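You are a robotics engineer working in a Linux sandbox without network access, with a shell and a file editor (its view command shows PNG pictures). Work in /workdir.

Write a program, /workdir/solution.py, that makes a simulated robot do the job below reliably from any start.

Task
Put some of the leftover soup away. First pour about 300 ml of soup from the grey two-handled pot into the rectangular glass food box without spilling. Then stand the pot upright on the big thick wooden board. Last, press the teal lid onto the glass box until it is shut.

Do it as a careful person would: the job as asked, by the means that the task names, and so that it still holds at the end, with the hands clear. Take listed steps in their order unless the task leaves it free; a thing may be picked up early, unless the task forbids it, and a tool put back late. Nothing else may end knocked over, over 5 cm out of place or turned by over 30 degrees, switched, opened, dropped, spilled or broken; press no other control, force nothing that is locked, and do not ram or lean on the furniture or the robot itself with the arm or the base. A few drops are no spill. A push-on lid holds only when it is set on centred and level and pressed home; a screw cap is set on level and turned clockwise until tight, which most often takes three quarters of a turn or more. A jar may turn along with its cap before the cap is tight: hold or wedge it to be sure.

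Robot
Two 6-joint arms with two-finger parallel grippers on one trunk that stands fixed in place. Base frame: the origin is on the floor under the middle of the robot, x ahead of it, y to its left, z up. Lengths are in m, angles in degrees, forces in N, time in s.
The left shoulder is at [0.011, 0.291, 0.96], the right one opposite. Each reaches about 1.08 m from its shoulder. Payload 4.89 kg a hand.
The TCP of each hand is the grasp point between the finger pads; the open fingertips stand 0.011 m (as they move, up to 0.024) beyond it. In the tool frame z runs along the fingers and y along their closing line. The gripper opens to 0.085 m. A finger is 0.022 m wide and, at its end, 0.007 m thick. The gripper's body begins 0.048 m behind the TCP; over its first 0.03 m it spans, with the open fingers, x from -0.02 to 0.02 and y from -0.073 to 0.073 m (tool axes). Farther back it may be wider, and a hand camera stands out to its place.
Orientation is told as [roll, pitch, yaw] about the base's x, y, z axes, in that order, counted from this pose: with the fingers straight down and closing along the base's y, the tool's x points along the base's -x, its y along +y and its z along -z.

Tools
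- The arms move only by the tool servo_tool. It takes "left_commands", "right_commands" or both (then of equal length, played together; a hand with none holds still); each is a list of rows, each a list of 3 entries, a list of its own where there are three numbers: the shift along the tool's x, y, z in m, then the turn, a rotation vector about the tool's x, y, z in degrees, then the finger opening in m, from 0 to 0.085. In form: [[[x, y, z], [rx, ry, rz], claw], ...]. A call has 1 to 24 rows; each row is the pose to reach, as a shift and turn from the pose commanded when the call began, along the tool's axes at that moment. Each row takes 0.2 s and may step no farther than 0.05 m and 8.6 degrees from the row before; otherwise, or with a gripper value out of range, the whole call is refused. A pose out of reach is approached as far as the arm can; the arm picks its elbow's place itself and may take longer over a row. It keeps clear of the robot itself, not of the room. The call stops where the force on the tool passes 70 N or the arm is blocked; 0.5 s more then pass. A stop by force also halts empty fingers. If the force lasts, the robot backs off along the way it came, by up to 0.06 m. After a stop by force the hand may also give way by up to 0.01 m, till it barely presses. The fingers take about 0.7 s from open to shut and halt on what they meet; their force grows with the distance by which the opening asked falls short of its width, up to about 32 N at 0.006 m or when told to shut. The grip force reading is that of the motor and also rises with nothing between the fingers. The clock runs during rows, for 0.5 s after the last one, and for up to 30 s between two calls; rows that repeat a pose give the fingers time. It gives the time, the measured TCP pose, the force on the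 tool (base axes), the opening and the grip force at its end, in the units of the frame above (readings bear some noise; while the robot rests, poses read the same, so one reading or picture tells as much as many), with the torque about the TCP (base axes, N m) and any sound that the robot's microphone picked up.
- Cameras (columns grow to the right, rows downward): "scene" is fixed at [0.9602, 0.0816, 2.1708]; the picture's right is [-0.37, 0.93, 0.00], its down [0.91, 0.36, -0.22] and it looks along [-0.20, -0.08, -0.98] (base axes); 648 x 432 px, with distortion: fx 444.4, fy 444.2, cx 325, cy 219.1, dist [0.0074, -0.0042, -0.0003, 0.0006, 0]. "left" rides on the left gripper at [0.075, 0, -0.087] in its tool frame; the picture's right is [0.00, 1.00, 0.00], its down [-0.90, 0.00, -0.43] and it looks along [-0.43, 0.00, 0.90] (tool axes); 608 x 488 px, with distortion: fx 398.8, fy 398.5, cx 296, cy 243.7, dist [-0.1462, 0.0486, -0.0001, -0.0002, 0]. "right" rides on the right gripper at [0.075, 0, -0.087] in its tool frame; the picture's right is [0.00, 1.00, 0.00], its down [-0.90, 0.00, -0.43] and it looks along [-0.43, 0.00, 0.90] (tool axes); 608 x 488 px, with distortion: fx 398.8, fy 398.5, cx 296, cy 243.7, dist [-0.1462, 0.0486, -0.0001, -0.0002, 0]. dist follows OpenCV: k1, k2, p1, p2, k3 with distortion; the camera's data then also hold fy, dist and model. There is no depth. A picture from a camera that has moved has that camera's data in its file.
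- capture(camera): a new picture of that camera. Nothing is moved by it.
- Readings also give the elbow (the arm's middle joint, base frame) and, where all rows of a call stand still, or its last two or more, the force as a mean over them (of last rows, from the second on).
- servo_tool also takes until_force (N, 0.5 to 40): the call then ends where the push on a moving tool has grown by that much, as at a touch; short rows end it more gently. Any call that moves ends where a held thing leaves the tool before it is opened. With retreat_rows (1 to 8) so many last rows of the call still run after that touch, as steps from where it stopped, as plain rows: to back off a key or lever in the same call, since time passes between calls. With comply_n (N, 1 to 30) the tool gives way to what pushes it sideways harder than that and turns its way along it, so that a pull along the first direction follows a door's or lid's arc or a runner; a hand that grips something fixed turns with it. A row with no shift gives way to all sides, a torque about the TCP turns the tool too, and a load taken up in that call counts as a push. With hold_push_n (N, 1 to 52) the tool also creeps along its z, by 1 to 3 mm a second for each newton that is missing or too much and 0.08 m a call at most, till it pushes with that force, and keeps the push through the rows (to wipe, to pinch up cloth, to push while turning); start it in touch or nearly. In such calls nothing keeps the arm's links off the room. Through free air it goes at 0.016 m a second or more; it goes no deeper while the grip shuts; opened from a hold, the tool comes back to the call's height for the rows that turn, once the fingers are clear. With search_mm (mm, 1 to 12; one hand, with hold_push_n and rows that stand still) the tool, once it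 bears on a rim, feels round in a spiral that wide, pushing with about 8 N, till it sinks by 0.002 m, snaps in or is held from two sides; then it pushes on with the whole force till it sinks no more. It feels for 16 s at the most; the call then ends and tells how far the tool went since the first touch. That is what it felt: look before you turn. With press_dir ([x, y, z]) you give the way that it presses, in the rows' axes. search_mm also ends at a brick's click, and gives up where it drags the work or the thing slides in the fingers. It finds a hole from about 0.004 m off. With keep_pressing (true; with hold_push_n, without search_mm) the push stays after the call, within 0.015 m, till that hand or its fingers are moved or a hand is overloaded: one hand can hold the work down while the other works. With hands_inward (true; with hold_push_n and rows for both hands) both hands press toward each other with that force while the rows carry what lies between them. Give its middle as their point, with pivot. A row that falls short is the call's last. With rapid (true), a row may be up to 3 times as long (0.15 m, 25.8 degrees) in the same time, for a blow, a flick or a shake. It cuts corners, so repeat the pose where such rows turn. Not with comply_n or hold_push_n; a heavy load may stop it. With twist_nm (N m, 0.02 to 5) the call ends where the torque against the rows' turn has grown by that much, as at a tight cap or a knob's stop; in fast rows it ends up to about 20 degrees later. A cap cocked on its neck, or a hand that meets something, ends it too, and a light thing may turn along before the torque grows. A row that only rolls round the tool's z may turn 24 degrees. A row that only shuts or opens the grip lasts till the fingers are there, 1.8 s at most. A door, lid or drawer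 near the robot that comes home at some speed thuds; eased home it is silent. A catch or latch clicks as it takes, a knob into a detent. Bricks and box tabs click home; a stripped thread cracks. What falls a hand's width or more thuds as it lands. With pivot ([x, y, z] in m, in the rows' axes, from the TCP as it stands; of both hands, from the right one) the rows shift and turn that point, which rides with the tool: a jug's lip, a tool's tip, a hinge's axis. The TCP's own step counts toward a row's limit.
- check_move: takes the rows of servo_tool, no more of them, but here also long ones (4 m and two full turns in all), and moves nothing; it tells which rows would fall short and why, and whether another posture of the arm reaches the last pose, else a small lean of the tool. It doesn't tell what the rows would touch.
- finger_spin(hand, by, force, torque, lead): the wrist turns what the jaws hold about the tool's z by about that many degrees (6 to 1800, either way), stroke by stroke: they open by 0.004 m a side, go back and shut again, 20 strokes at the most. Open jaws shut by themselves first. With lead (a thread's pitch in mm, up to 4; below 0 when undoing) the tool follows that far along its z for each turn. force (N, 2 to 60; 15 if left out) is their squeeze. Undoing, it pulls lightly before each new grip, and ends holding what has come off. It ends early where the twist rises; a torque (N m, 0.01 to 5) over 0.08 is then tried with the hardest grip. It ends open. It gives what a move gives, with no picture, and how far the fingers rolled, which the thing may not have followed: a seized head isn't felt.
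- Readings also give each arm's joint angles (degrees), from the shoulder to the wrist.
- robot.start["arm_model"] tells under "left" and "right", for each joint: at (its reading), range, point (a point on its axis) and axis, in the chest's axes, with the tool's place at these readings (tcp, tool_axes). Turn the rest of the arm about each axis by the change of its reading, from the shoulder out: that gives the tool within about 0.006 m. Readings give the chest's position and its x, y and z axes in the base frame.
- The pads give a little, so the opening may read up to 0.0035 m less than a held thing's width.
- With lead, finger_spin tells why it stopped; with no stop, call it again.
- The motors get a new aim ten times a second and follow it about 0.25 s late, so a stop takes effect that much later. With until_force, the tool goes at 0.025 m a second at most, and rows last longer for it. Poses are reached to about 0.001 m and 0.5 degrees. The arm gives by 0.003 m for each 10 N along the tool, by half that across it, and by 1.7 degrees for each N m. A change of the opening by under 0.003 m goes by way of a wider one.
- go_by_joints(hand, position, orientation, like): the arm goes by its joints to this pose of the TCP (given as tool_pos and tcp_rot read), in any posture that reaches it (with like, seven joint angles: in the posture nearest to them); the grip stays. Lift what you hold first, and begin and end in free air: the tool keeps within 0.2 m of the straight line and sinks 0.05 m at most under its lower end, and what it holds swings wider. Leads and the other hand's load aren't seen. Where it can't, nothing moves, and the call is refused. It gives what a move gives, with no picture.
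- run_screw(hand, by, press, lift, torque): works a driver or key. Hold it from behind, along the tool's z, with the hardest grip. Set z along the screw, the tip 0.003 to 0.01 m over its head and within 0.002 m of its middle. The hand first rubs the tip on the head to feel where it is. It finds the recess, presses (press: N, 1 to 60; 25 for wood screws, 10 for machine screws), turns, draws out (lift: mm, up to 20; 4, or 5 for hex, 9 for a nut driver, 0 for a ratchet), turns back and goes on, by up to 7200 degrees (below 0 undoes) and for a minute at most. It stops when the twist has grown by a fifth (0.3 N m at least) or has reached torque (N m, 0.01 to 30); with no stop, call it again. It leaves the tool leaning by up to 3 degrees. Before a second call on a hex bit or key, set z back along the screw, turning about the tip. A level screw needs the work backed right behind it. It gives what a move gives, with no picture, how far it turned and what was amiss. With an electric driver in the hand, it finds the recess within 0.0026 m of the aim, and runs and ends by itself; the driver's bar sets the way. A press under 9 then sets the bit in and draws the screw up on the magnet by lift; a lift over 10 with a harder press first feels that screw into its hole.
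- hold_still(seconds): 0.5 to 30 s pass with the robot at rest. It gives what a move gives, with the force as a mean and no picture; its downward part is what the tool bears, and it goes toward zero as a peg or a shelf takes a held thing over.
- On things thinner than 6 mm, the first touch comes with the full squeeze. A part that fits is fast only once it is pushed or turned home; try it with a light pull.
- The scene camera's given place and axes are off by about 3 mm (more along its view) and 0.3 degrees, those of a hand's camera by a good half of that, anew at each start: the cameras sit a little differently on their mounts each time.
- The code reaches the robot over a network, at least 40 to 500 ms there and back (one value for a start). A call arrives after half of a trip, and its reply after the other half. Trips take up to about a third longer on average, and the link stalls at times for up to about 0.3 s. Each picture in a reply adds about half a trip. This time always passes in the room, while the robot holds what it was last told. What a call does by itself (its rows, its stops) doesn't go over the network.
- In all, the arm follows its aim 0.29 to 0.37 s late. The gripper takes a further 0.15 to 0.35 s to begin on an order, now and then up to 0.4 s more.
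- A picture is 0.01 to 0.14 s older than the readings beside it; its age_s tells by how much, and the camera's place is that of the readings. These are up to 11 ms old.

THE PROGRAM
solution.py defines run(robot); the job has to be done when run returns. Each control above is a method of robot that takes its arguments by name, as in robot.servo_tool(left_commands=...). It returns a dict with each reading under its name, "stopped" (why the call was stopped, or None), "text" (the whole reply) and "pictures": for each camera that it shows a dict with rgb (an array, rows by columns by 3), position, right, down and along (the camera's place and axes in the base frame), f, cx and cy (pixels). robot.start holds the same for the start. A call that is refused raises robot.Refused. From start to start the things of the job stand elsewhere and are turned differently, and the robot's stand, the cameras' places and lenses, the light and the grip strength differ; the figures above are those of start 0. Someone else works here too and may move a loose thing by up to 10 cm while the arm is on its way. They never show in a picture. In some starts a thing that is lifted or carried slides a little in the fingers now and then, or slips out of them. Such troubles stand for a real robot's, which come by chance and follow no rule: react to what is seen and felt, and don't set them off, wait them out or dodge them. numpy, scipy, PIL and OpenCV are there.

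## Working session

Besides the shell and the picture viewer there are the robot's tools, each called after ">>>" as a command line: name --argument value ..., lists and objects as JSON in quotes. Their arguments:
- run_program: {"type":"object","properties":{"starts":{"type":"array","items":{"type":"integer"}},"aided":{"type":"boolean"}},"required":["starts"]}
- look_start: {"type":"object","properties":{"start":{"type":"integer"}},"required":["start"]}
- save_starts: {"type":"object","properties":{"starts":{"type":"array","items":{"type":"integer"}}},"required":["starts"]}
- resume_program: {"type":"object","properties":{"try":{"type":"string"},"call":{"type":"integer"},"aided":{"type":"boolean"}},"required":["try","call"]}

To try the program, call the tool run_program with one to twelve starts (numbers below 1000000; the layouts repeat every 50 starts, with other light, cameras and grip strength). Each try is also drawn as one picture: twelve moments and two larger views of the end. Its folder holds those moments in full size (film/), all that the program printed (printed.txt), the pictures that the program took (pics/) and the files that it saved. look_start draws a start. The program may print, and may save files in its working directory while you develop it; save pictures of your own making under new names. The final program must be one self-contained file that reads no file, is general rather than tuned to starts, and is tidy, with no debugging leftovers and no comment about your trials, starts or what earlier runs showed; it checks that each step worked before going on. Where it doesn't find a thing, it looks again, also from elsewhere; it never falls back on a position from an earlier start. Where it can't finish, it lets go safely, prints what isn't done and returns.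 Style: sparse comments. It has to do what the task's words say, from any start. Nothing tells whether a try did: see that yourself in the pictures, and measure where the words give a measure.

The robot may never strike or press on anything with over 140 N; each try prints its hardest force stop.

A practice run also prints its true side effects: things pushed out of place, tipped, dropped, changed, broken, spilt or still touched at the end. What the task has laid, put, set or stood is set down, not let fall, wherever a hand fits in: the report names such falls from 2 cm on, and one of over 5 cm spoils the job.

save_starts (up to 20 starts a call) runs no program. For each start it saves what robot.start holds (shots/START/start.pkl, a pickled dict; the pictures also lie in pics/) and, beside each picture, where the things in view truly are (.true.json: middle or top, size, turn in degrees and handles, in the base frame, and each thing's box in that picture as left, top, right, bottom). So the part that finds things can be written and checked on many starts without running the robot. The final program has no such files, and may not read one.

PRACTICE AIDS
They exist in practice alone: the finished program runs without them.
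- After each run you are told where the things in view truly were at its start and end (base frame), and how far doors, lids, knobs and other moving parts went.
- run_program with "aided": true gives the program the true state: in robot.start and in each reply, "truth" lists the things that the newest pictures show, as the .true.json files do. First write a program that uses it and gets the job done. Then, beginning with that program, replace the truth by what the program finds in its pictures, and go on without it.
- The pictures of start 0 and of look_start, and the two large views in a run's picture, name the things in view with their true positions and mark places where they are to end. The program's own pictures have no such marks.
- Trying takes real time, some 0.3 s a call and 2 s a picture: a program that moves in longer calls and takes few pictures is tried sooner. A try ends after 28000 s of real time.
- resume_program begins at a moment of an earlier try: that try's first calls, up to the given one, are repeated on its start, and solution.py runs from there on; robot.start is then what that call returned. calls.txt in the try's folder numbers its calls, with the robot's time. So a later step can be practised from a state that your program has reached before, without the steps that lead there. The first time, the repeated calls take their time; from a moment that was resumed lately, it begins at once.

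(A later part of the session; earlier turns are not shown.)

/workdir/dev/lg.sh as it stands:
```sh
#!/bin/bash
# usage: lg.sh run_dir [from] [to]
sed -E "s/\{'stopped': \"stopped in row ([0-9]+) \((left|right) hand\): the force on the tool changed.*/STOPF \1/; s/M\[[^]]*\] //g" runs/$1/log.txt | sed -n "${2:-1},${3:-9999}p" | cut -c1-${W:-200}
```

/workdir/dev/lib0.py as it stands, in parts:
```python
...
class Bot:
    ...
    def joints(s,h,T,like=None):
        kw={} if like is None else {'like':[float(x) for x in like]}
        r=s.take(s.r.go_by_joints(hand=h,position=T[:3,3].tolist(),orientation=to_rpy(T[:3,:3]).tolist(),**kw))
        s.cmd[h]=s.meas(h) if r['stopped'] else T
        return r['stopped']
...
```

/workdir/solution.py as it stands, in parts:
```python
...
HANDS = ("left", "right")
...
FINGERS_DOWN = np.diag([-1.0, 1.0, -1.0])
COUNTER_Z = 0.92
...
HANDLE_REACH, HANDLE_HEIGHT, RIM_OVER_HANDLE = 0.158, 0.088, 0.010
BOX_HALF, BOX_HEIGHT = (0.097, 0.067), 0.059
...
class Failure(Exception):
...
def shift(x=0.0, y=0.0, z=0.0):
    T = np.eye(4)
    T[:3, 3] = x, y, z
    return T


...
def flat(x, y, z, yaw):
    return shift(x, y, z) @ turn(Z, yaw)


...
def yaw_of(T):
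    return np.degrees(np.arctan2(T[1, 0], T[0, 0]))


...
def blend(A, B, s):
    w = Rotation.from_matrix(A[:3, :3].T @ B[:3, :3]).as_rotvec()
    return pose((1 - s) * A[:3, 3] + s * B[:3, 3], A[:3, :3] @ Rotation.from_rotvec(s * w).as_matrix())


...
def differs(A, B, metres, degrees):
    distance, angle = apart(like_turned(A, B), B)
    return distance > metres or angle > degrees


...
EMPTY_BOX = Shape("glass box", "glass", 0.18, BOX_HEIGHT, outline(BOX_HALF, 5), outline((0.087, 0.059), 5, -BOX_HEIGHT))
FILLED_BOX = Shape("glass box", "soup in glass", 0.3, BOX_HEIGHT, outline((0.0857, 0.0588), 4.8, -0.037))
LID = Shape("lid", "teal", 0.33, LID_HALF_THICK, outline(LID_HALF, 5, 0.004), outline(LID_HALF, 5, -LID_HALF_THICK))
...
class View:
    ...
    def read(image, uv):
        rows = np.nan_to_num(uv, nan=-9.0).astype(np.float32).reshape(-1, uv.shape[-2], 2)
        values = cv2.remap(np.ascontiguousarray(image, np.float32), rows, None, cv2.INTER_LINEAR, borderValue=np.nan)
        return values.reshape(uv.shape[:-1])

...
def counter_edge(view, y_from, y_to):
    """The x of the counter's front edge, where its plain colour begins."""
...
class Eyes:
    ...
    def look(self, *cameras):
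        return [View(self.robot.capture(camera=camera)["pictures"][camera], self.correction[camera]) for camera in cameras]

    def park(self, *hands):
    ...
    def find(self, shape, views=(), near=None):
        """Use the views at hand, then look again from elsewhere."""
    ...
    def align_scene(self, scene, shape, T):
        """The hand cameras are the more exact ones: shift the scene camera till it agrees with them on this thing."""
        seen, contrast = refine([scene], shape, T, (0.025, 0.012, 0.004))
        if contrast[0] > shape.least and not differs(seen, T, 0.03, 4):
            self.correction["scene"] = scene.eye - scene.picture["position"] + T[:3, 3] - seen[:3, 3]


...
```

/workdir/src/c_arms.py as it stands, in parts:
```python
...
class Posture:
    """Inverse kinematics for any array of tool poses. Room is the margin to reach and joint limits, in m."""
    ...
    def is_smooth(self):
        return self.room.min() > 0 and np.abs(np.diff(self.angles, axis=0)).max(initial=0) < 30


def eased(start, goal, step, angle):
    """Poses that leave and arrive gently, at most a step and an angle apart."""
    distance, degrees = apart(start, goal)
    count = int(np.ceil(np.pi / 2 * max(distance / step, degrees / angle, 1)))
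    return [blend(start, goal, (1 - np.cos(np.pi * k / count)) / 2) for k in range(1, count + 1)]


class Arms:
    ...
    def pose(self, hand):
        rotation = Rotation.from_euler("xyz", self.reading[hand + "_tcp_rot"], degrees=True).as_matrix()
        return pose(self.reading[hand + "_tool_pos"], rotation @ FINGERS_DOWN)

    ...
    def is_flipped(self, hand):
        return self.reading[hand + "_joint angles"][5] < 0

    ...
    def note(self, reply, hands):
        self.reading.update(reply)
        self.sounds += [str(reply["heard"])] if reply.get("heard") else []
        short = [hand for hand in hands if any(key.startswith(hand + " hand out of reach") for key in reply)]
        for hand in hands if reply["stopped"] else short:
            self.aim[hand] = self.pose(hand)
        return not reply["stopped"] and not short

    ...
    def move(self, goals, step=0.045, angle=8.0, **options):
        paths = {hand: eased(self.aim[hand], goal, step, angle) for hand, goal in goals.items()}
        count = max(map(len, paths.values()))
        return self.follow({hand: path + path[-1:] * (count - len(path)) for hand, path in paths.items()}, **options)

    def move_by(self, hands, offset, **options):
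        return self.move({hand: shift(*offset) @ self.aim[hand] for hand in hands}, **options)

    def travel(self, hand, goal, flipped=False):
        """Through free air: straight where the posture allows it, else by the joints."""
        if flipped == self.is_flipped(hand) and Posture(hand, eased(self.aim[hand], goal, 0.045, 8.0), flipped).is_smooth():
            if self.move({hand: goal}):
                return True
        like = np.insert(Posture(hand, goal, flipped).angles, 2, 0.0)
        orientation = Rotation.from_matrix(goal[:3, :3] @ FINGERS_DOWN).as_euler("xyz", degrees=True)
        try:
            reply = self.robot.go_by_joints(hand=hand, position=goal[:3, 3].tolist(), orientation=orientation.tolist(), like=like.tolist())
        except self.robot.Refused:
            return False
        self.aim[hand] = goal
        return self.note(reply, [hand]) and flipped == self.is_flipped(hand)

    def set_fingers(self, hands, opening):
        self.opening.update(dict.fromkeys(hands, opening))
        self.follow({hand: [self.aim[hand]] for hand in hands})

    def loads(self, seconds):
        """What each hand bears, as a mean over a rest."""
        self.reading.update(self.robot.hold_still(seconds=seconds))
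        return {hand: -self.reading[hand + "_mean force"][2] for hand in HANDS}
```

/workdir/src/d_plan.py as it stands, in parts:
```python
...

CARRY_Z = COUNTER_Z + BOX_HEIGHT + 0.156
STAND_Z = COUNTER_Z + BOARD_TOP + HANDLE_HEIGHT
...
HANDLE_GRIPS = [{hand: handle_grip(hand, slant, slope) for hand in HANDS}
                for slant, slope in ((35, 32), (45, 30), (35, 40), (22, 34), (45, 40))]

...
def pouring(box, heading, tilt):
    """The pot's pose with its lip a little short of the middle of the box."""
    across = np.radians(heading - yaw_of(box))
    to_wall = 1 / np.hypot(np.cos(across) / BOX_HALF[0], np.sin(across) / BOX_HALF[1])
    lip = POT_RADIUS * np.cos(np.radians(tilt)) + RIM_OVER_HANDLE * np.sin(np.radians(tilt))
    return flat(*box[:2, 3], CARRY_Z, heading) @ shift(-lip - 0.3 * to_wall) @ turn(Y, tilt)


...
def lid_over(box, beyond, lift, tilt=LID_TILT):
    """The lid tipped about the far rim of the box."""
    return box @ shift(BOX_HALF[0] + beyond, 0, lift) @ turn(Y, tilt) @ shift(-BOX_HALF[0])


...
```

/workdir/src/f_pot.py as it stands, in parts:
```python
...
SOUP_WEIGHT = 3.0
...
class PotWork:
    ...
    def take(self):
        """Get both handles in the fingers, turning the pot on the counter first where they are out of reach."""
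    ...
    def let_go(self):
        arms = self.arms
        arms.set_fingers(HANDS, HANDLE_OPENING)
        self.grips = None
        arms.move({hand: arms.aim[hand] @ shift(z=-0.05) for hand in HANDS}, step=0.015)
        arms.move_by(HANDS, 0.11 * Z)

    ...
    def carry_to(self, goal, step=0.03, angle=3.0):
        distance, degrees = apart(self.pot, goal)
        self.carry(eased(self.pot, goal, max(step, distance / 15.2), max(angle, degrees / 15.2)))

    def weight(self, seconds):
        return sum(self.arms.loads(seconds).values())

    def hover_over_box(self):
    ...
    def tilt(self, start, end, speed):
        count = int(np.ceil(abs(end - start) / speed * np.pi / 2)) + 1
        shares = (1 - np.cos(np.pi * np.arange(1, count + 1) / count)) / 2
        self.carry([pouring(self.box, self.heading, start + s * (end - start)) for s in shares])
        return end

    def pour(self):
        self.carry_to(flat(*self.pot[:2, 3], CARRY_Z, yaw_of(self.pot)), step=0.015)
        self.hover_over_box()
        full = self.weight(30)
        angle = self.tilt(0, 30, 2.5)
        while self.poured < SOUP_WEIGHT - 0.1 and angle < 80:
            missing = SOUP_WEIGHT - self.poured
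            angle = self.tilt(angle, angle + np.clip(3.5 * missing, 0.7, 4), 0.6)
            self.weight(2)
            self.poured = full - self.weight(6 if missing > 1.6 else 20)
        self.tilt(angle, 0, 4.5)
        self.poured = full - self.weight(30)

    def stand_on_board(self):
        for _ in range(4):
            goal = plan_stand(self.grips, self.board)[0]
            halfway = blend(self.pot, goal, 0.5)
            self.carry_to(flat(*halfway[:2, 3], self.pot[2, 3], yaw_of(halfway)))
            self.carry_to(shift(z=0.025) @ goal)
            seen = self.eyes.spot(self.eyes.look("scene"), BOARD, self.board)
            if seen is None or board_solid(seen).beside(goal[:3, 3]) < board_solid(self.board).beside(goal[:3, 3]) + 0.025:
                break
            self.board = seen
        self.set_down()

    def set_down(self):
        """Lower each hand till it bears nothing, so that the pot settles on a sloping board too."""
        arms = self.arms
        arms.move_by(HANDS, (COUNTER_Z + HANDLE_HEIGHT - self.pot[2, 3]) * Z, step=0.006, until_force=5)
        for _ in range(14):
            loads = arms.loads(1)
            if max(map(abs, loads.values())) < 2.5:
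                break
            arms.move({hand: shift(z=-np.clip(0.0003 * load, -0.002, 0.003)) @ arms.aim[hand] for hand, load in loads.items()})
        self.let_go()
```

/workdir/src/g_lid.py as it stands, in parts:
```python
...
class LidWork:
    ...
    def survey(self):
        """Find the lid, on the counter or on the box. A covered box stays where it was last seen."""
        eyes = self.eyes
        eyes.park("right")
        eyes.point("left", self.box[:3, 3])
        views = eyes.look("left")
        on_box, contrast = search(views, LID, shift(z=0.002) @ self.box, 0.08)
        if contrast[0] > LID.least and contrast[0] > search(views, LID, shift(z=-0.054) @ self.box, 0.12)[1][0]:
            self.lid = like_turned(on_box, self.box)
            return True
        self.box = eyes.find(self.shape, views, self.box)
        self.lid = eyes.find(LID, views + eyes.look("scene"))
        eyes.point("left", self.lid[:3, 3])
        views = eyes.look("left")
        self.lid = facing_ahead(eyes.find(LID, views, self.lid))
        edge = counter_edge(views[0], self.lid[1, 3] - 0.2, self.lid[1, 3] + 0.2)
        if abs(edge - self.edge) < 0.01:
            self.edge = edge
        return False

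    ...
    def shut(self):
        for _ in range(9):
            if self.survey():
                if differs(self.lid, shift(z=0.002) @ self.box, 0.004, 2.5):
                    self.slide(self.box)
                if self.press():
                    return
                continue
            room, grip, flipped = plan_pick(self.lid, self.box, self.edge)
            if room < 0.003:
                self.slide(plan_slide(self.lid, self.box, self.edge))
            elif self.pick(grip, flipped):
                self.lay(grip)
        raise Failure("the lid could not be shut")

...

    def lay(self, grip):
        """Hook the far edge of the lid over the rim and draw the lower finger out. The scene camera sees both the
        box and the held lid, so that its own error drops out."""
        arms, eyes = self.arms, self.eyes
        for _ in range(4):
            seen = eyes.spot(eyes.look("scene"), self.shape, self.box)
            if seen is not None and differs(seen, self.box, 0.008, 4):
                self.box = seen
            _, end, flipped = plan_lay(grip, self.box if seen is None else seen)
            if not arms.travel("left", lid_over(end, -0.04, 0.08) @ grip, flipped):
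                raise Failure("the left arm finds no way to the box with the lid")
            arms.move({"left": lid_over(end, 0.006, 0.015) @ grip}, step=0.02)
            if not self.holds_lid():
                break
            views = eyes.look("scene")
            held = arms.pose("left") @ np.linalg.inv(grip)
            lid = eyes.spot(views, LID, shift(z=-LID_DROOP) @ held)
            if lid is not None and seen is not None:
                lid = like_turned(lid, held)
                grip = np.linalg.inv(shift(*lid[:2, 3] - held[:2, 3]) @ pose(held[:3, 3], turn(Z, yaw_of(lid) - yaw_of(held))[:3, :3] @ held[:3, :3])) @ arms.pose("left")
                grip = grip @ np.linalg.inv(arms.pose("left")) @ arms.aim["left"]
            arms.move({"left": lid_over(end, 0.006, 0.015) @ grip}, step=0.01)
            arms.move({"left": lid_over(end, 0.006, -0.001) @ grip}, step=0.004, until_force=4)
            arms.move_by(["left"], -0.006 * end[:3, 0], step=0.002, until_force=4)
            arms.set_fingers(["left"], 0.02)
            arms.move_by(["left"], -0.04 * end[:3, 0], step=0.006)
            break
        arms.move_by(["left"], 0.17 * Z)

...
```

```bash
cd /workdir && python3 - <<'E'
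s=open('src/d_plan.py').read()
s=s.replace("CARRY_Z = COUNTER_Z + BOX_HEIGHT + 0.156","CARRY_Z = COUNTER_Z + BOX_HEIGHT + 0.160")
s=s.replace("((35, 32), (45, 30), (35, 40), (22, 34), (45, 40))","((35, 32), (45, 30), (35, 40), (22, 34), (45, 40), (55, 25))")
s=s.replace('''"""The pot's pose with its lip a little short of the middle of the box."""''','''"""The pot's pose with its lip about over the middle of the box. The soup clings and lands behind the lip."""''')
s=s.replace("shift(-lip - 0.3 * to_wall)","shift(0.01 - lip - 0.7 * (to_wall - BOX_HALF[1]))")
open('src/d_plan.py','w').write(s)

s=open('src/c_arms.py').read()
s=s[:s.index('    def loads(')]+'''    def feel(self, seconds):
        """The force on each hand, as a mean over a rest."""
        self.note(self.robot.hold_still(seconds=seconds), ())
        return {hand: np.array(self.reading[hand + "_mean force"], float) for hand in HANDS}
'''
open('src/c_arms.py','w').write(s)

s=open('src/f_pot.py').read()
s=s.replace('''        return sum(self.arms.loads(seconds).values())''','''        return -sum(self.arms.feel(seconds).values())[2]''')
a=s.index('    def pour(');b=s.index('    def stand_on_board')
s=s[:a]+'''    def pour(self):
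        """Tip the pot step by step and weigh what has left it."""
        self.carry_to(flat(*self.pot[:2, 3], CARRY_Z, yaw_of(self.pot)), step=0.015)
        self.eyes.look("scene", *HANDS)
        self.hover_over_box()
        self.eyes.look(*HANDS)
        if DRY: return
        full = np.mean([self.weight(30) for _ in range(2)])
        angle = self.tilt(0, 36, 2.5)
        while self.poured < SOUP_WEIGHT - 0.08 and angle < 80:
            missing = SOUP_WEIGHT - self.poured
            angle = self.tilt(angle, angle + np.clip(4.2 * missing, 0.6, 6), 0.8)
            self.weight(3)
            self.poured = full - self.weight(5 if missing > 2.6 else 25)
        self.tilt(angle, 0, 4.5)
        self.poured = full - self.weight(30)

'''+s[b:]
a=s.index('    def set_down(')
s=s[:a]+'''    def set_down(self):
        """Let each hand give way till it feels nothing, so that the pot settles on a sloping board too."""
        arms = self.arms
        arms.move_by(HANDS, (COUNTER_Z + HANDLE_HEIGHT - self.pot[2, 3]) * Z, step=0.006, until_force=5)
        for _ in range(20):
            forces = arms.feel(0.6)
            if max(map(np.linalg.norm, forces.values())) < 2.5:
                break
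            goals = {}
            for hand, force in forces.items():
                twist = Rotation.from_rotvec(np.clip(arms.reading[hand + "_wrist_torque"], -1, 1) * 0.7, degrees=True)
                goals[hand] = pose(arms.aim[hand][:3, 3] + 0.0002 * np.clip(force, -15, 15), twist.as_matrix() @ arms.aim[hand][:3, :3])
            arms.move(goals)
        self.let_go()
'''
open('src/f_pot.py','w').write(s)

s=open('src/c_arms.py').read()
a=s.index('    def travel(');b=s.index('    def set_fingers')
s=s[:a]+'''    def travel(self, hand, goal, flipped=False):
        """Through free air: straight where the posture allows it, else by the joints."""
        if flipped == self.is_flipped(hand) and Posture(hand, eased(self.aim[hand], goal, 0.045, 8.0), flipped).is_smooth():
            if self.move({hand: goal}):
                return True
        like = np.insert(Posture(hand, goal, flipped).angles, 2, 0.0)
        orientation = Rotation.from_matrix(goal[:3, :3] @ FINGERS_DOWN).as_euler("xyz", degrees=True)
        try:
            reply = self.robot.go_by_joints(hand=hand, position=goal[:3, 3].tolist(), orientation=orientation.tolist(), like=like.tolist())
        except self.robot.Refused:
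            return False
        self.aim[hand] = goal
        return self.note(reply, [hand]) and flipped == self.is_flipped(hand)

'''+s[b:]
open('src/c_arms.py','w').write(s)

s=open('src/g_lid.py').read()
s=s.replace('''        self.lid = eyes.find(LID, views + eyes.look("scene"))
''','''        scene = eyes.look("scene")
        self.lid = eyes.find(LID, views + scene)
''').replace('''        edge = counter_edge(''','''        eyes.align_scene(scene[0], LID, self.lid)
        edge = counter_edge(''')
s=s.replace('''            if seen is not None and differs(seen, self.box, 0.008, 4):''','''            if seen is not None and differs(seen, self.box, 0.012, 4):''')
s=s.replace('''            if not arms.travel("left", lid_over(end, -0.04, 0.08) @ grip, flipped):
                raise Failure("the left arm finds no way to the box with the lid")
''','''            eyes.look("left")
            self.bring(lid_over(end, 0.006, 0.08) @ grip, flipped)
            eyes.look("left", "scene")
''')
s=s.replace('''    def lay(self''','''    def bring(self, goal, flipped):
        """Carry the lid, changing the arm's posture on the way where there is no direct one."""
        arms = self.arms
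        for share in (1, 0.6, 0.3):
            between = pose(blend(arms.aim["left"], goal, share)[:3, 3], goal[:3, :3])
            if Posture("left", between, flipped).room > 0 and arms.travel("left", between, flipped):
                if share == 1 or arms.travel("left", goal, flipped):
                    return
        raise Failure("the left arm finds no way to the box with the lid")

    def lay(self''')
s=s.replace('[arms.aim["left"]] * 8, press','[arms.aim["left"]] * 14, press')
s=s.replace("for _ in range(9):\n            if self.survey","for _ in range(5):\n            if self.survey")
open('src/g_lid.py','w').write(s)
E
cat > dev/run_dry.py <<'E'


DRY = True
def run(robot):
    arms = Arms(robot); eyes = Eyes(robot, arms)
    w = PotWork(arms, eyes)
    try:
        w.take(); w.pour(); w.stand_on_board()
        eyes.park(*HANDS); eyes.look("scene")
        l = LidWork(arms, eyes, w.box, w.edge); l.shape = EMPTY_BOX if DRY else FILLED_BOX
        l.shut(); print("shut", "%.2f" % w.poured)
        eyes.park("left"); eyes.look("scene")
    except Failure as e: print("FAIL", e)
E
cat src/[a-g]_*.py dev/run_dry.py dev/dbg.py > solution.py; grep -n "\* 14\|\* 8" src/g_lid.py; python3 dev/tp.py
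```

```text
148:                    arms.follow({"left": [arms.aim["left"]] * 8}, press_dir=down, **options)
 0 pour   6  37 -21 -23   7  51 h 0 | stand 160 160 158 140 150 150 | now   38 | drag  30 l [0. 0.]   2>  0  31  37  33  32  35  41 0.4 0.3
 1 pour  24  53  -2  -4  20  54 h 0 | stand 158 158 150 130 150 150 | now   47 | drag  30 l [0. 0.]   1>  0  30  39  29  19  38  49 0.4 0.3
 2 pour  73  67 100  96  99  67 h 0 | stand 188 188 188 188 188 188 | now -135 | drag  21 l [4. 2.] -90> 40  17   9  24  14  13  -2 0.4 0.3
 3 pour -29  -7 -60 -64 -31  27 h 0 | stand 158 158 150 130 150 150 | now -178 | drag  27 r [-7. -4.]  90>-40  33  28  31  34  35  40 0.4 0.3
 4 pour  -8  23 -34 -36 -10  42 h 0 | stand 160 160 158 138 158 158 | now  -56 | drag  28 l [-2.  6.]  64> 40  32  30  30 -25  31 -20 0.4 0.3
 5 pour  76  77 105  94  92  62 h 0 | stand 138 138 130 120 128 128 | now -242 | drag  28 r [-3. -5.] -90>-40  35  -5  34 -33  23 -47 0.4 0.3
 6 pour  46  64  14   8  38  85 h 0 | stand 170 170 168 150 168 168 | now -171 | drag  19 l [6. 2.] -90> 40  17   9  24 -38  13  -5 0.4 0.3
 7 pour  78  83 108  93 116  92 h 0 | stand 188 188 188 188 188 188 | now -125 | drag -22 r [9. 0.] -90>-30   8 -10  10  19  -4 -49 0.4 0.3
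 8 pour  72  66  92  91  98  72 h 0 | stand 188 188 180 170 180 180 | now  -81 | drag  28 l [-3.  8.]  76> 40  35  30  33  35  34 -19 0.4 0.3
 9 pour  60  76  28  25  58  94 h 0 | stand 188 188 188 180 188 188 | now  -92 | drag  25 l [2. 4.]  87> 40  18  21  29  28  22 -14 0.4 0.3
10 pour  78  81  54  52  68  96 h 0 | stand 188 188 188 188 188 188 | now  -88 | drag  28 l [-2.  7.]  84> 40  31  30  29  33  29 -21 0.4 0.3
11 pour  -0  23 -32 -35  -0  52 h 0 | stand 168 160 158 148 158 158 | now -188 | drag  28 l [-2.  8.]  83> 40  36  30  42 -37  34 -17 0.4 0.3
12 pour  78  81  73  71  87  97 h 0 | stand 188 188 180 160 180 180 | now -144 | drag  14 r [ 7. -2.]  90>-30   8 -11  10  19  -4 -32 0.4 0.3
13 pour  12  35 -20 -22  12  60 h 0 | stand 158 158 150 130 150 150 | now    7 | drag  18 l [-3.  5.]   3> 30  18   9  27 -17  22 -36 0.4 0.3
14 pour  81  88 103  93 118 102 h 0 | stand 138 138 130 120 128 128 | now  -23 | drag  29 r [ 2. -2.] -62>-30  26 -19  33  -1  11 -62 0.4 0.3
15 pour  71  63  99  97  85  48 h 0 | stand 188 188 188 188 188 188 | now -120 | drag  25 r [ 6. -2.] -90>-40  27   7  29  10  17 -52 0.4 0.3
16 pour -54 -28 -85 -87 -51   0 h 0 | stand 170 170 168 150 168 160 | now  -38 | drag  19 l [6. 4.]  70>-10  29  25  36  27  37  20 0.4 0.3
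17 pour -45 -14 -73 -76 -40   6 h 0 | stand 188 188 188 188 188 188 | now -160 | drag  22 r [-12.  -3.]  72>-40  27  28  39  19  36  28 0.4 0.3
18 pour  71  58  94  96  89  57 h 0 | stand 188 188 180 160 180 178 | now -182 | drag  28 r [-4. -4.] -81>-40  27  13  34 -20  17 -50 0.4 0.4
19 pour  40  56   8   5  40  75 h 0 | stand 188 188 188 170 188 188 | now -323 | drag   2 r [ 2. -2.] -89>-20   1 -22   9 -27  -4 -63 0.4 0.4
20 pour  76  93  43  38  60 113 h 0 | stand 188 188 188 188 188 188 | now -114 | drag  16 r [10. -1.]  90> 30  17   9  24  20  13 -26 0.4 0.3
21 pour  87  99  68  62  85 121 h 0 | stand 140 140 138 128 138 138 | now -252 | drag  25 r [-12. -10.] -90>-10  13  21  27  19  23  36 0.4 0.4
22 pour  15  42 -16 -18  18  64 h 0 | stand 188 188 188 170 188 188 | now -209 | drag  27 l [-5.  9.] -86> 40  31  30  29  -5  30 -29 0.4 0.3
23 pour  54  70  22  20  54  88 h 0 | stand 188 188 188 188 188 188 | now -196 | drag  25 l [-5.  5.]  79> 40  18   9  27 -33  21 -20 0.4 0.4
24 pour  51  71  19  13  44  92 h 0 | stand 178 178 170 158 170 170 | now -201 | drag  25 l [-2.  8.] -88> 40  18   9  27  -3  22 -10 0.4 0.3
25 pour  -2  27 -31 -33   1  47 h 0 | stand 160 160 158 140 158 158 | now -146 | drag  28 l [-2. 10.] -78> 40  43  30  45 -18  34 -16 0.4 0.3
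26 pour  91 105  69  63  87 129 h 0 | stand 178 178 170 168 170 168 | now -127 | drag  21 l [0. 5.] -90> 40  18   9  27  28  22  12 0.4 0.3
27 pour  97 114 112  95 130 109 h 0 | stand 178 168 168 160 168 158 | now -174 | drag  16 r [10. -1.]  90>-20   8 -20  10  24  -4 -35 0.4 0.3
28 pour  17  48 -10 -12  17  60 h 0 | stand 130 130 128 108 128 128 | now -249 | drag  28 l [-3.  7.]  81> 40 -26  30 -17 -96  32 -10 0.4 0.3
29 pour  78  81 107  93 110  84 h 0 | stand 188 188 188 180 188 188 | now -103 | drag  18 l [8. 0.]  90> 40  17   9  24 -12  13  -2 0.4 0.4
30 pour  71  62  99  97  87  51 h 0 | stand 188 188 180 168 180 180 | now -145 | drag  26 r [ 6. -2.]  90>-40  27  13  30 -31  17 -15 0.4 0.4
31 pour  71  63  98  97  95  66 h 0 | stand 188 188 188 180 188 188 | now -134 | drag  18 l [ 1. -3.]  90>-40   8  -3  10  24  -4 -48 0.4 0.3
32 pour  73  67 102  95  78  55 h 0 | stand 168 160 160 150 158 150 | now  -58 | drag  24 r [ 4. -3.]  75>-40  27  -2  31 -12  17 -56 0.4 0.4
33 pour  -7  26 -32 -36  -7  46 h 0 | stand 188 188 188 188 188 188 | now -130 | drag  27 l [ 2. 11.]  90>-10  29  37  35  25  37  42 0.4 0.3
34 pour  87 108  55  47  75 131 h 0 | stand 160 160 158 148 158 150 | now -154 | drag  26 l [-1.  4.] -90> 40  18   9  26  27  19   5 0.4 0.3
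35 pour  71  61  98  98  83  50 h 0 | stand 138 138 130 110 130 128 | now -103 | drag  29 r [ 2. -3.] -81>-40  27  -3  34   1  17 -57 0.4 0.3
36 pour  78  81 107  93 101  74 h 0 | stand 188 188 188 188 188 188 | now -102 | drag  22 l [4. 3.]  90> 40  17   9  24  19  13  -2 0.4 0.3
37 pour  71  59  62  65  71  59 h 0 | stand 188 188 180 160 180 180 | now  -64 | drag  29 l [-1.  4.]  72> 40  31  30  29   5  30 -26 0.4 0.3
38 pour  52  71  20  13  44  93 h 0 | stand 138 130 130 120 128 120 | now -107 | drag  28 l [-3.  8.]  75> 40  33  30  31  12  32  11 0.4 0.3
39 pour  81  89  48  45  63 107 h 0 | stand 180 180 178 160 178 178 | now -144 | drag  14 l [-4.  4.]  90> 40  18   9  27  28  22   6 0.4 0.3
```

```bash
cd /workdir && sed -i 's/(45, 40), (55, 25))/(45, 40), (55, 25), (55, 17))/' src/d_plan.py && sed -i 's/\[arms.aim\["left"\]\] \* 8}/[arms.aim["left"]] * 14}/' src/g_lid.py && cat src/[a-g]_*.py dev/run_dry.py dev/dbg.py > solution.py
```

```text
(no output)
```

>>> run_program --starts '[6,3,16,17,7,19,0,8,9,10,11,12]' --aided true

```text
start 6: the program ran to its end; ended at 240 s after 114 calls; force stops 0; side effects: none; picture: runs/016_start6/film.png
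truly, at the start (base frame, m): enamel pot middle [0.728, -0.08, 0.969], turned -180.0 degrees; glass food box middle [0.862, 0.168, 0.95], turned 10.0 degrees; pastry board middle [0.928, -0.445, 0.93], turned 180.0 degrees
truly, at the end (base frame, m): enamel pot middle [0.891, -0.433, 0.999], turned 101.0 degrees; glass food box middle [0.862, 0.168, 0.95], turned 10.0 degrees; pastry board middle [0.928, -0.445, 0.93], turned 180.0 degrees
shut 0.00

start 3: the program ran to its end; ended at 283 s after 120 calls; force stops 0; side effects: none; picture: runs/016_start3/film.png
truly, at the start (base frame, m): enamel pot middle [0.758, -0.08, 0.969], turned 180.0 degrees; glass food box middle [0.921, 0.199, 0.95], turned 67.0 degrees; pastry board middle [0.958, -0.446, 0.92], turned 180.0 degrees
truly, at the end (base frame, m): enamel pot middle [0.907, -0.412, 0.989], turned -80.0 degrees; glass food box middle [0.921, 0.199, 0.95], turned 67.0 degrees; pastry board middle [0.958, -0.446, 0.92], turned 180.0 degrees
shut 0.00

start 16: the program ran to its end; ended at 289 s after 125 calls; force stops 0; side effects: none; picture: runs/016_start16/film.png
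truly, at the start (base frame, m): enamel pot middle [0.719, -0.068, 0.969], turned 160.0 degrees; glass food box middle [0.939, 0.226, 0.95], turned -97.0 degrees; pastry board middle [0.918, -0.461, 0.93], turned 177.0 degrees
truly, at the end (base frame, m): enamel pot middle [0.707, -0.119, 0.969], turned -131.0 degrees; glass food box middle [0.939, 0.226, 0.95], turned -97.0 degrees; pastry board middle [0.918, -0.461, 0.93], turned 177.0 degrees; spoon middle [1.055, 0.3, 0.929], turned -92.0 degrees; box lid middle [0.635, 0.401, 0.925], turned 180.0 degrees; fork middle [1.115, 0.31, 0.931], turned -83.0 degrees
FAIL the pot's handles could not be grasped

start 17: the program ran to its end; ended at 237 s after 121 calls; force stops 0; side effects: none; picture: runs/016_start17/film.png
truly, at the start (base frame, m): enamel pot middle [0.848, -0.042, 0.969], turned 162.0 degrees; glass food box middle [0.933, 0.255, 0.95], turned 154.0 degrees; pastry board middle [0.808, -0.427, 0.93], turned -175.0 degrees; box lid middle [0.67, 0.4, 0.925], turned 180.0 degrees
truly, at the end (base frame, m): enamel pot middle [0.792, -0.425, 0.999], turned -100.0 degrees; glass food box middle [0.933, 0.255, 0.95], turned 154.0 degrees; pastry board middle [0.808, -0.427, 0.93], turned -175.0 degrees
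shut 0.00

start 7: the program ran to its end; ended at 193 s after 98 calls; force stops 0; side effects: none; picture: runs/016_start7/film.png
truly, at the start (base frame, m): enamel pot middle [0.678, -0.08, 0.969], turned -180.0 degrees; glass food box middle [0.72, 0.167, 0.95], turned -87.0 degrees; pastry board middle [0.778, -0.441, 0.93], turned 95.0 degrees; box lid middle [0.62, 0.4, 0.925], turned -180.0 degrees
truly, at the end (base frame, m): enamel pot middle [0.779, -0.42, 0.999], turned -80.0 degrees; glass food box middle [0.72, 0.167, 0.95], turned -87.0 degrees; pastry board middle [0.778, -0.441, 0.93], turned 95.0 degrees
truly, parts that move: hand soap pump slides from 0 (shut) to 14 (open) mm: -0 at the start, -0 to -0 on the way, -0 at the end
shut 0.00

start 19: the program ran to its end; ended at 231 s after 121 calls; force stops 0; side effects: none; picture: runs/016_start19/film.png
truly, at the start (base frame, m): enamel pot middle [0.903, -0.035, 0.969], turned 1.0 degrees; glass food box middle [0.855, 0.203, 0.95], turned 159.0 degrees; pastry board middle [0.921, -0.395, 0.93], turned 180.0 degrees
truly, at the end (base frame, m): enamel pot middle [0.902, -0.398, 1.0], turned 99.0 degrees; glass food box middle [0.855, 0.203, 0.95], turned 160.0 degrees; pastry board middle [0.921, -0.395, 0.93], turned 180.0 degrees
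truly, parts that move: hand soap pump slides from 0 (shut) to 14 (open) mm: -0 at the start, -0 to -0 on the way, -0 at the end; dish soap pump slides from 0 (shut) to 14 (open) mm: -0 at the start, -0 to -0 on the way, -0 at the end
shut 0.00

start 0: the program ran to its end; ended at 148 s after 79 calls; force stops 0; side effects: none; picture: runs/016_start0/film.png
truly, at the start (base frame, m): enamel pot middle [0.692, -0.071, 0.969], turned -88.0 degrees; glass food box middle [0.853, 0.269, 0.95], turned -81.0 degrees; pastry board middle [0.92, -0.479, 0.92], turned 180.0 degrees
truly, at the end (base frame, m): enamel pot middle [0.868, -0.459, 0.989], turned -80.0 degrees; glass food box middle [0.853, 0.269, 0.95], turned -81.0 degrees; pastry board middle [0.92, -0.479, 0.92], turned 180.0 degrees
shut 0.00

start 8: the program ran to its end; ended at 219 s after 103 calls; force stops 0; side effects: none; picture: runs/016_start8/film.png
truly, at the start (base frame, m): enamel pot middle [0.734, -0.08, 0.969], turned -14.0 degrees; glass food box middle [0.748, 0.225, 0.95], turned -11.0 degrees; pastry board middle [0.897, -0.446, 0.93], turned -180.0 degrees; box lid middle [0.62, 0.4, 0.925], turned 180.0 degrees
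truly, at the end (base frame, m): enamel pot middle [0.879, -0.443, 1.0], turned -80.0 degrees; glass food box middle [0.748, 0.225, 0.95], turned -11.0 degrees; pastry board middle [0.896, -0.446, 0.93], turned 180.0 degrees
shut 0.00

start 9: the program ran to its end; ended at 209 s after 117 calls; force stops 0; side effects: none; picture: runs/016_start9/film.png
truly, at the start (base frame, m): enamel pot middle [0.68, -0.053, 0.969], turned 177.0 degrees; glass food box middle [0.816, 0.202, 0.95], turned 72.0 degrees; pastry board middle [0.882, -0.446, 0.931], turned -180.0 degrees; box lid middle [0.62, 0.4, 0.925], turned 180.0 degrees
truly, at the end (base frame, m): enamel pot middle [0.861, -0.447, 1.0], turned 100.0 degrees; glass food box middle [0.816, 0.202, 0.95], turned 72.0 degrees; pastry board middle [0.881, -0.446, 0.93], turned 180.0 degrees
shut 0.00

start 10: the program ran to its end; ended at 193 s after 105 calls; force stops 0; side effects: none; picture: runs/016_start10/film.png
truly, at the start (base frame, m): enamel pot middle [0.693, -0.054, 0.969], turned -6.0 degrees; glass food box middle [0.801, 0.206, 0.95], turned -13.0 degrees; pastry board middle [0.837, -0.438, 0.93], turned 174.0 degrees
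truly, at the end (base frame, m): enamel pot middle [0.82, -0.43, 0.999], turned -80.0 degrees; glass food box middle [0.801, 0.206, 0.95], turned -13.0 degrees; pastry board middle [0.837, -0.438, 0.93], turned 174.0 degrees
shut 0.00

start 11: the program ran to its end; ended at 189 s after 96 calls; force stops 0; side effects: food box/cap is still touched; picture: runs/016_start11/film.png
truly, at the start (base frame, m): enamel pot middle [0.806, -0.095, 0.969], turned 173.0 degrees; glass food box middle [0.883, 0.214, 0.95], turned -111.0 degrees; pastry board middle [0.92, -0.472, 0.92], turned 180.0 degrees
truly, at the end (base frame, m): enamel pot middle [0.876, -0.453, 0.989], turned 100.0 degrees; glass food box middle [0.883, 0.214, 0.95], turned -111.0 degrees; pastry board middle [0.92, -0.472, 0.92], turned 180.0 degrees; box lid middle [0.619, 0.399, 1.063], turned 180.0 degrees; ladle middle [1.0, 0.6, 0.964], turned 180.0 degrees
FAIL the left arm finds no way to the box with the lid

start 12: the program ran to its end; ended at 281 s after 144 calls; force stops 0; side effects: none; picture: runs/016_start12/film.png
truly, at the start (base frame, m): enamel pot middle [0.72, -0.06, 0.969], turned 180.0 degrees; glass food box middle [0.771, 0.194, 0.95], turned 43.0 degrees; pastry board middle [0.92, -0.426, 0.92], turned 180.0 degrees; box lid middle [0.62, 0.45, 0.925], turned 180.0 degrees
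truly, at the end (base frame, m): enamel pot middle [0.876, -0.405, 0.989], turned -81.0 degrees; glass food box middle [0.771, 0.194, 0.95], turned 43.0 degrees; pastry board middle [0.92, -0.426, 0.92], turned 180.0 degrees; box lid middle [0.62, 0.45, 0.925], turned 180.0 degrees
truly, parts that move: hand soap pump slides from 0 (shut) to 14 (open) mm: -0 at the start, -0 to -0 on the way, -0 at the end
FAIL the lid could not be shut
```

```bash
cd /workdir; for s in 16; do grep -v "  #\|spot\|let_go" runs/016_start$s/log.txt | cut -c1-170; done; echo; grep -n "> lay" runs/016_start11/log.txt;  dev/lg.sh 016_start11 | tail -12; echo; dev/lg.sh 016_start12 | tail -32
```

```text
   0.0    TRUTH enamel pot [0.719, -0.068, 0.969] 160.0 tilt 0 [0.92, 1.018]
   0.0    TRUTH glass food box [0.939, 0.226, 0.95] -97.0 tilt 0 [0.92, 0.979]
   0.0    TRUTH pastry board [0.918, -0.461, 0.93] 177.0 tilt 3 [0.9, 0.96]
   0.0 > survey
   4.7   plan_drag 0.028 right (0.7168 -0.0660 1.0080 70.5) -> (0.7050 -0.1165 1.0080 -40.0) [-0.053 -0.027 -0.084 -0.087 -0.05   0.001  0.012]
   4.7 > drag right
  17.5 > is_still_there
  17.5    TRUTH box lid [0.62, 0.4, 0.925] -180.0 tilt 0 [0.92, 0.929]
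  17.5 < is_still_there True
  38.7 > survey
  43.8    TRUTH enamel pot [0.707, -0.119, 0.969] -131.0 tilt 0 [0.92, 1.018]
  43.8 > grasp
  64.2 < grasp False
  64.2 > survey
  73.4 > grasp
  89.0 > is_still_there
  89.0    TRUTH box lid [0.621, 0.401, 0.925] -180.0 tilt 0 [0.92, 0.93]
  89.0 < is_still_there True
  97.8 < grasp False
  97.8 > survey
 107.1 > grasp
 122.2 > is_still_there
 122.2    TRUTH box lid [0.623, 0.401, 0.925] -180.0 tilt 0 [0.92, 0.93]
 122.2 < is_still_there True
 131.2 < grasp False
 131.2 > survey
 140.5 > grasp
 160.3 < grasp False
 160.3 > survey
 169.6 > grasp
 184.9 > is_still_there
 184.9    TRUTH box lid [0.627, 0.401, 0.925] -180.0 tilt 0 [0.92, 0.93]
 184.9 < is_still_there True
 193.7 < grasp False
 193.7 > survey
 203.0 > grasp
 217.5 > is_still_there
 217.5    TRUTH box lid [0.628, 0.401, 0.925] -180.0 tilt 0 [0.92, 0.929]
 217.5 < is_still_there True
 225.4 < grasp False
 225.4 > survey
 234.7 > grasp
 255.1 < grasp False
 255.1 > survey
 264.5 > grasp
 280.0 > is_still_there
 280.0    TRUTH box lid [0.633, 0.401, 0.925] -180.0 tilt 0 [0.92, 0.929]
 280.0 < is_still_there True
 288.8 < grasp False
 288.8 end, real 680 s

112: 186.8 > lay (-0.1016 0.0383 0.0000 -140.0)
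 182.6   #89 servo l [0.5251, 0.4402, 0.9256] [-89.9, -0.1, 39.3] F[-1.1, -0.2, 0.3] w0.0304/0 
 184.1   #90 servo l [0.525, 0.4402, 0.9258] [-90.2, -0.2, 39.3] F[-0.04, -0.27, 0.53] w0.0090/22 
 186.8   #91 servo l [0.524, 0.4397, 1.0655] [-89.9, -0.1, 39.3] F[0.1, -0.1, -0.7] w0.0090/22 
 186.8 < pick True
 186.8 > lay (-0.1016 0.0383 0.0000 -140.0)
 186.8    TRUTH box lid [0.619, 0.399, 1.063] 180.0 tilt 1 [1.055, 1.071]
 186.8   spot glass box (0.8780 0.2113 0.9790 68.8) err -5.0 -2.7 -0.2 [0.26]
 186.8 > bring (0.8082 0.1371 1.0808 -71.0) True
 186.8   REFUSED go_by_joints it found no way there; nothing moved
 186.8   REFUSED go_by_joints it found no way there; nothing moved
 186.8   REFUSED go_by_joints it found no way there; nothing moved
 186.8 end, real 482 s

 230.1   spot lid (0.6188 0.4488 0.9250 179.9) err -1.2 -1.2 -0.1 [0.74]
 230.1 < survey False
 230.1 > pick (-0.1023 0.0354 0.0000 -135.0) False
 235.9   #121 servo l [0.4823, 0.4857, 1.0631] [-89.7, 0.1, 44.7] F[-0.2, -0.1, 0.2] w0.0298/0 
 238.1   #122 servo l [0.481, 0.4849, 0.8735] [-89.9, 0.2, 44.6] F[-1.0, -0.5, 0.7] w0.0298/0 
 238.1   spot lid (0.6200 0.4475 0.9250 -0.3) err 0.0 -2.5 -0.3 [0.65]
 241.5   #124 servo l [0.5154, 0.4849, 0.8734] [-89.7, 0.1, 44.6] F[-0.1, -0.5, -0.3] w0.0298/0 
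 243.2   #125 servo l [0.5154, 0.485, 0.8734] [-89.7, 0.1, 44.7] F[0.15, 0.04, 0.07] w0.0000/22 
 244.8   #126 servo l [0.5154, 0.485, 0.8734] [-89.7, 0.1, 44.7] F[-0.04, -0.06, 0.27] w0.0300/0 
 246.8   #127 servo l [0.4816, 0.485, 0.8723] [-89.7, 0.1, 44.7] F[-0.4, 0.0, 0.3] w0.0300/0 
 249.1   #128 servo l [0.4827, 0.4855, 1.0623] [-89.6, 0.2, 44.9] F[-0.3, -0.3, -0.3] w0.0300/0 
 249.1 < pick False
 249.1 > survey
 254.1   #129 servo l [0.728, 0.2069, 1.1793] [0.1, -2.1, -17.9] F[0.1, -0.2, 0.2] w0.0853/0 
 254.1   spot glass box (0.7688 0.1945 0.9790 43.6) err -2.2 0.5 0.6 [0.51]
 254.1   spot lid None  
 258.0   #132 servo l [0.6779, 0.2619, 1.2117] [0.0, 2.8, -14.5] F[0.5, -0.8, -0.5] w0.0853/0 
 258.0   spot lid (0.6168 0.4478 0.9250 -0.6) err -3.2 -2.2 -0.6 [0.42 0.3 ]
 261.8   #135 servo l [0.5937, 0.4468, 1.1292] [-0.3, 2.7, 2.5] F[-1.0, -0.6, 0.0] w0.0853/0 
 261.8   spot lid (0.6188 0.4490 0.9250 0.1) err -1.2 -1.0 0.1 [0.74]
 261.8 < survey False
 261.8 > pick (-0.1023 0.0354 0.0000 -135.0) False
 267.6   #137 servo l [0.4816, 0.4856, 1.0627] [-89.7, 0.3, 45.1] F[-0.3, 0.5, -0.5] w0.0302/0 
 270.0   #138 servo l [0.4799, 0.4862, 0.872] [-89.8, 0.3, 45.0] F[-0.3, 0.8, -0.7] w0.0302/0 
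 270.0   spot lid (0.6198 0.4478 0.9250 -0.1) err -0.2 -2.2 -0.1 [0.65]
 273.4   #140 servo l [0.5151, 0.4844, 0.8724] [-89.7, 0.4, 45.0] F[0.2, -0.1, 0.4] w0.0302/0 
 275.1   #141 servo l [0.515, 0.4845, 0.8724] [-89.7, 0.3, 45.0] F[-0.06, 0.09, -0.13] w0.0000/22 
 276.5   #142 servo l [0.515, 0.4845, 0.8724] [-89.7, 0.3, 45.0] F[-0.01, 0.17, -0.05] w0.0299/0 
 278.6   #143 servo l [0.4806, 0.4851, 0.8729] [-89.7, 0.3, 45.1] F[0.6, -0.5, -0.5] w0.0299/0 
 280.8   #144 servo l [0.4814, 0.4837, 1.0625] [-89.6, 0.3, 45.1] F[0.0, 0.6, 0.7] w0.0299/0 
 280.8 < pick False
 280.8 end, real 679 s
```

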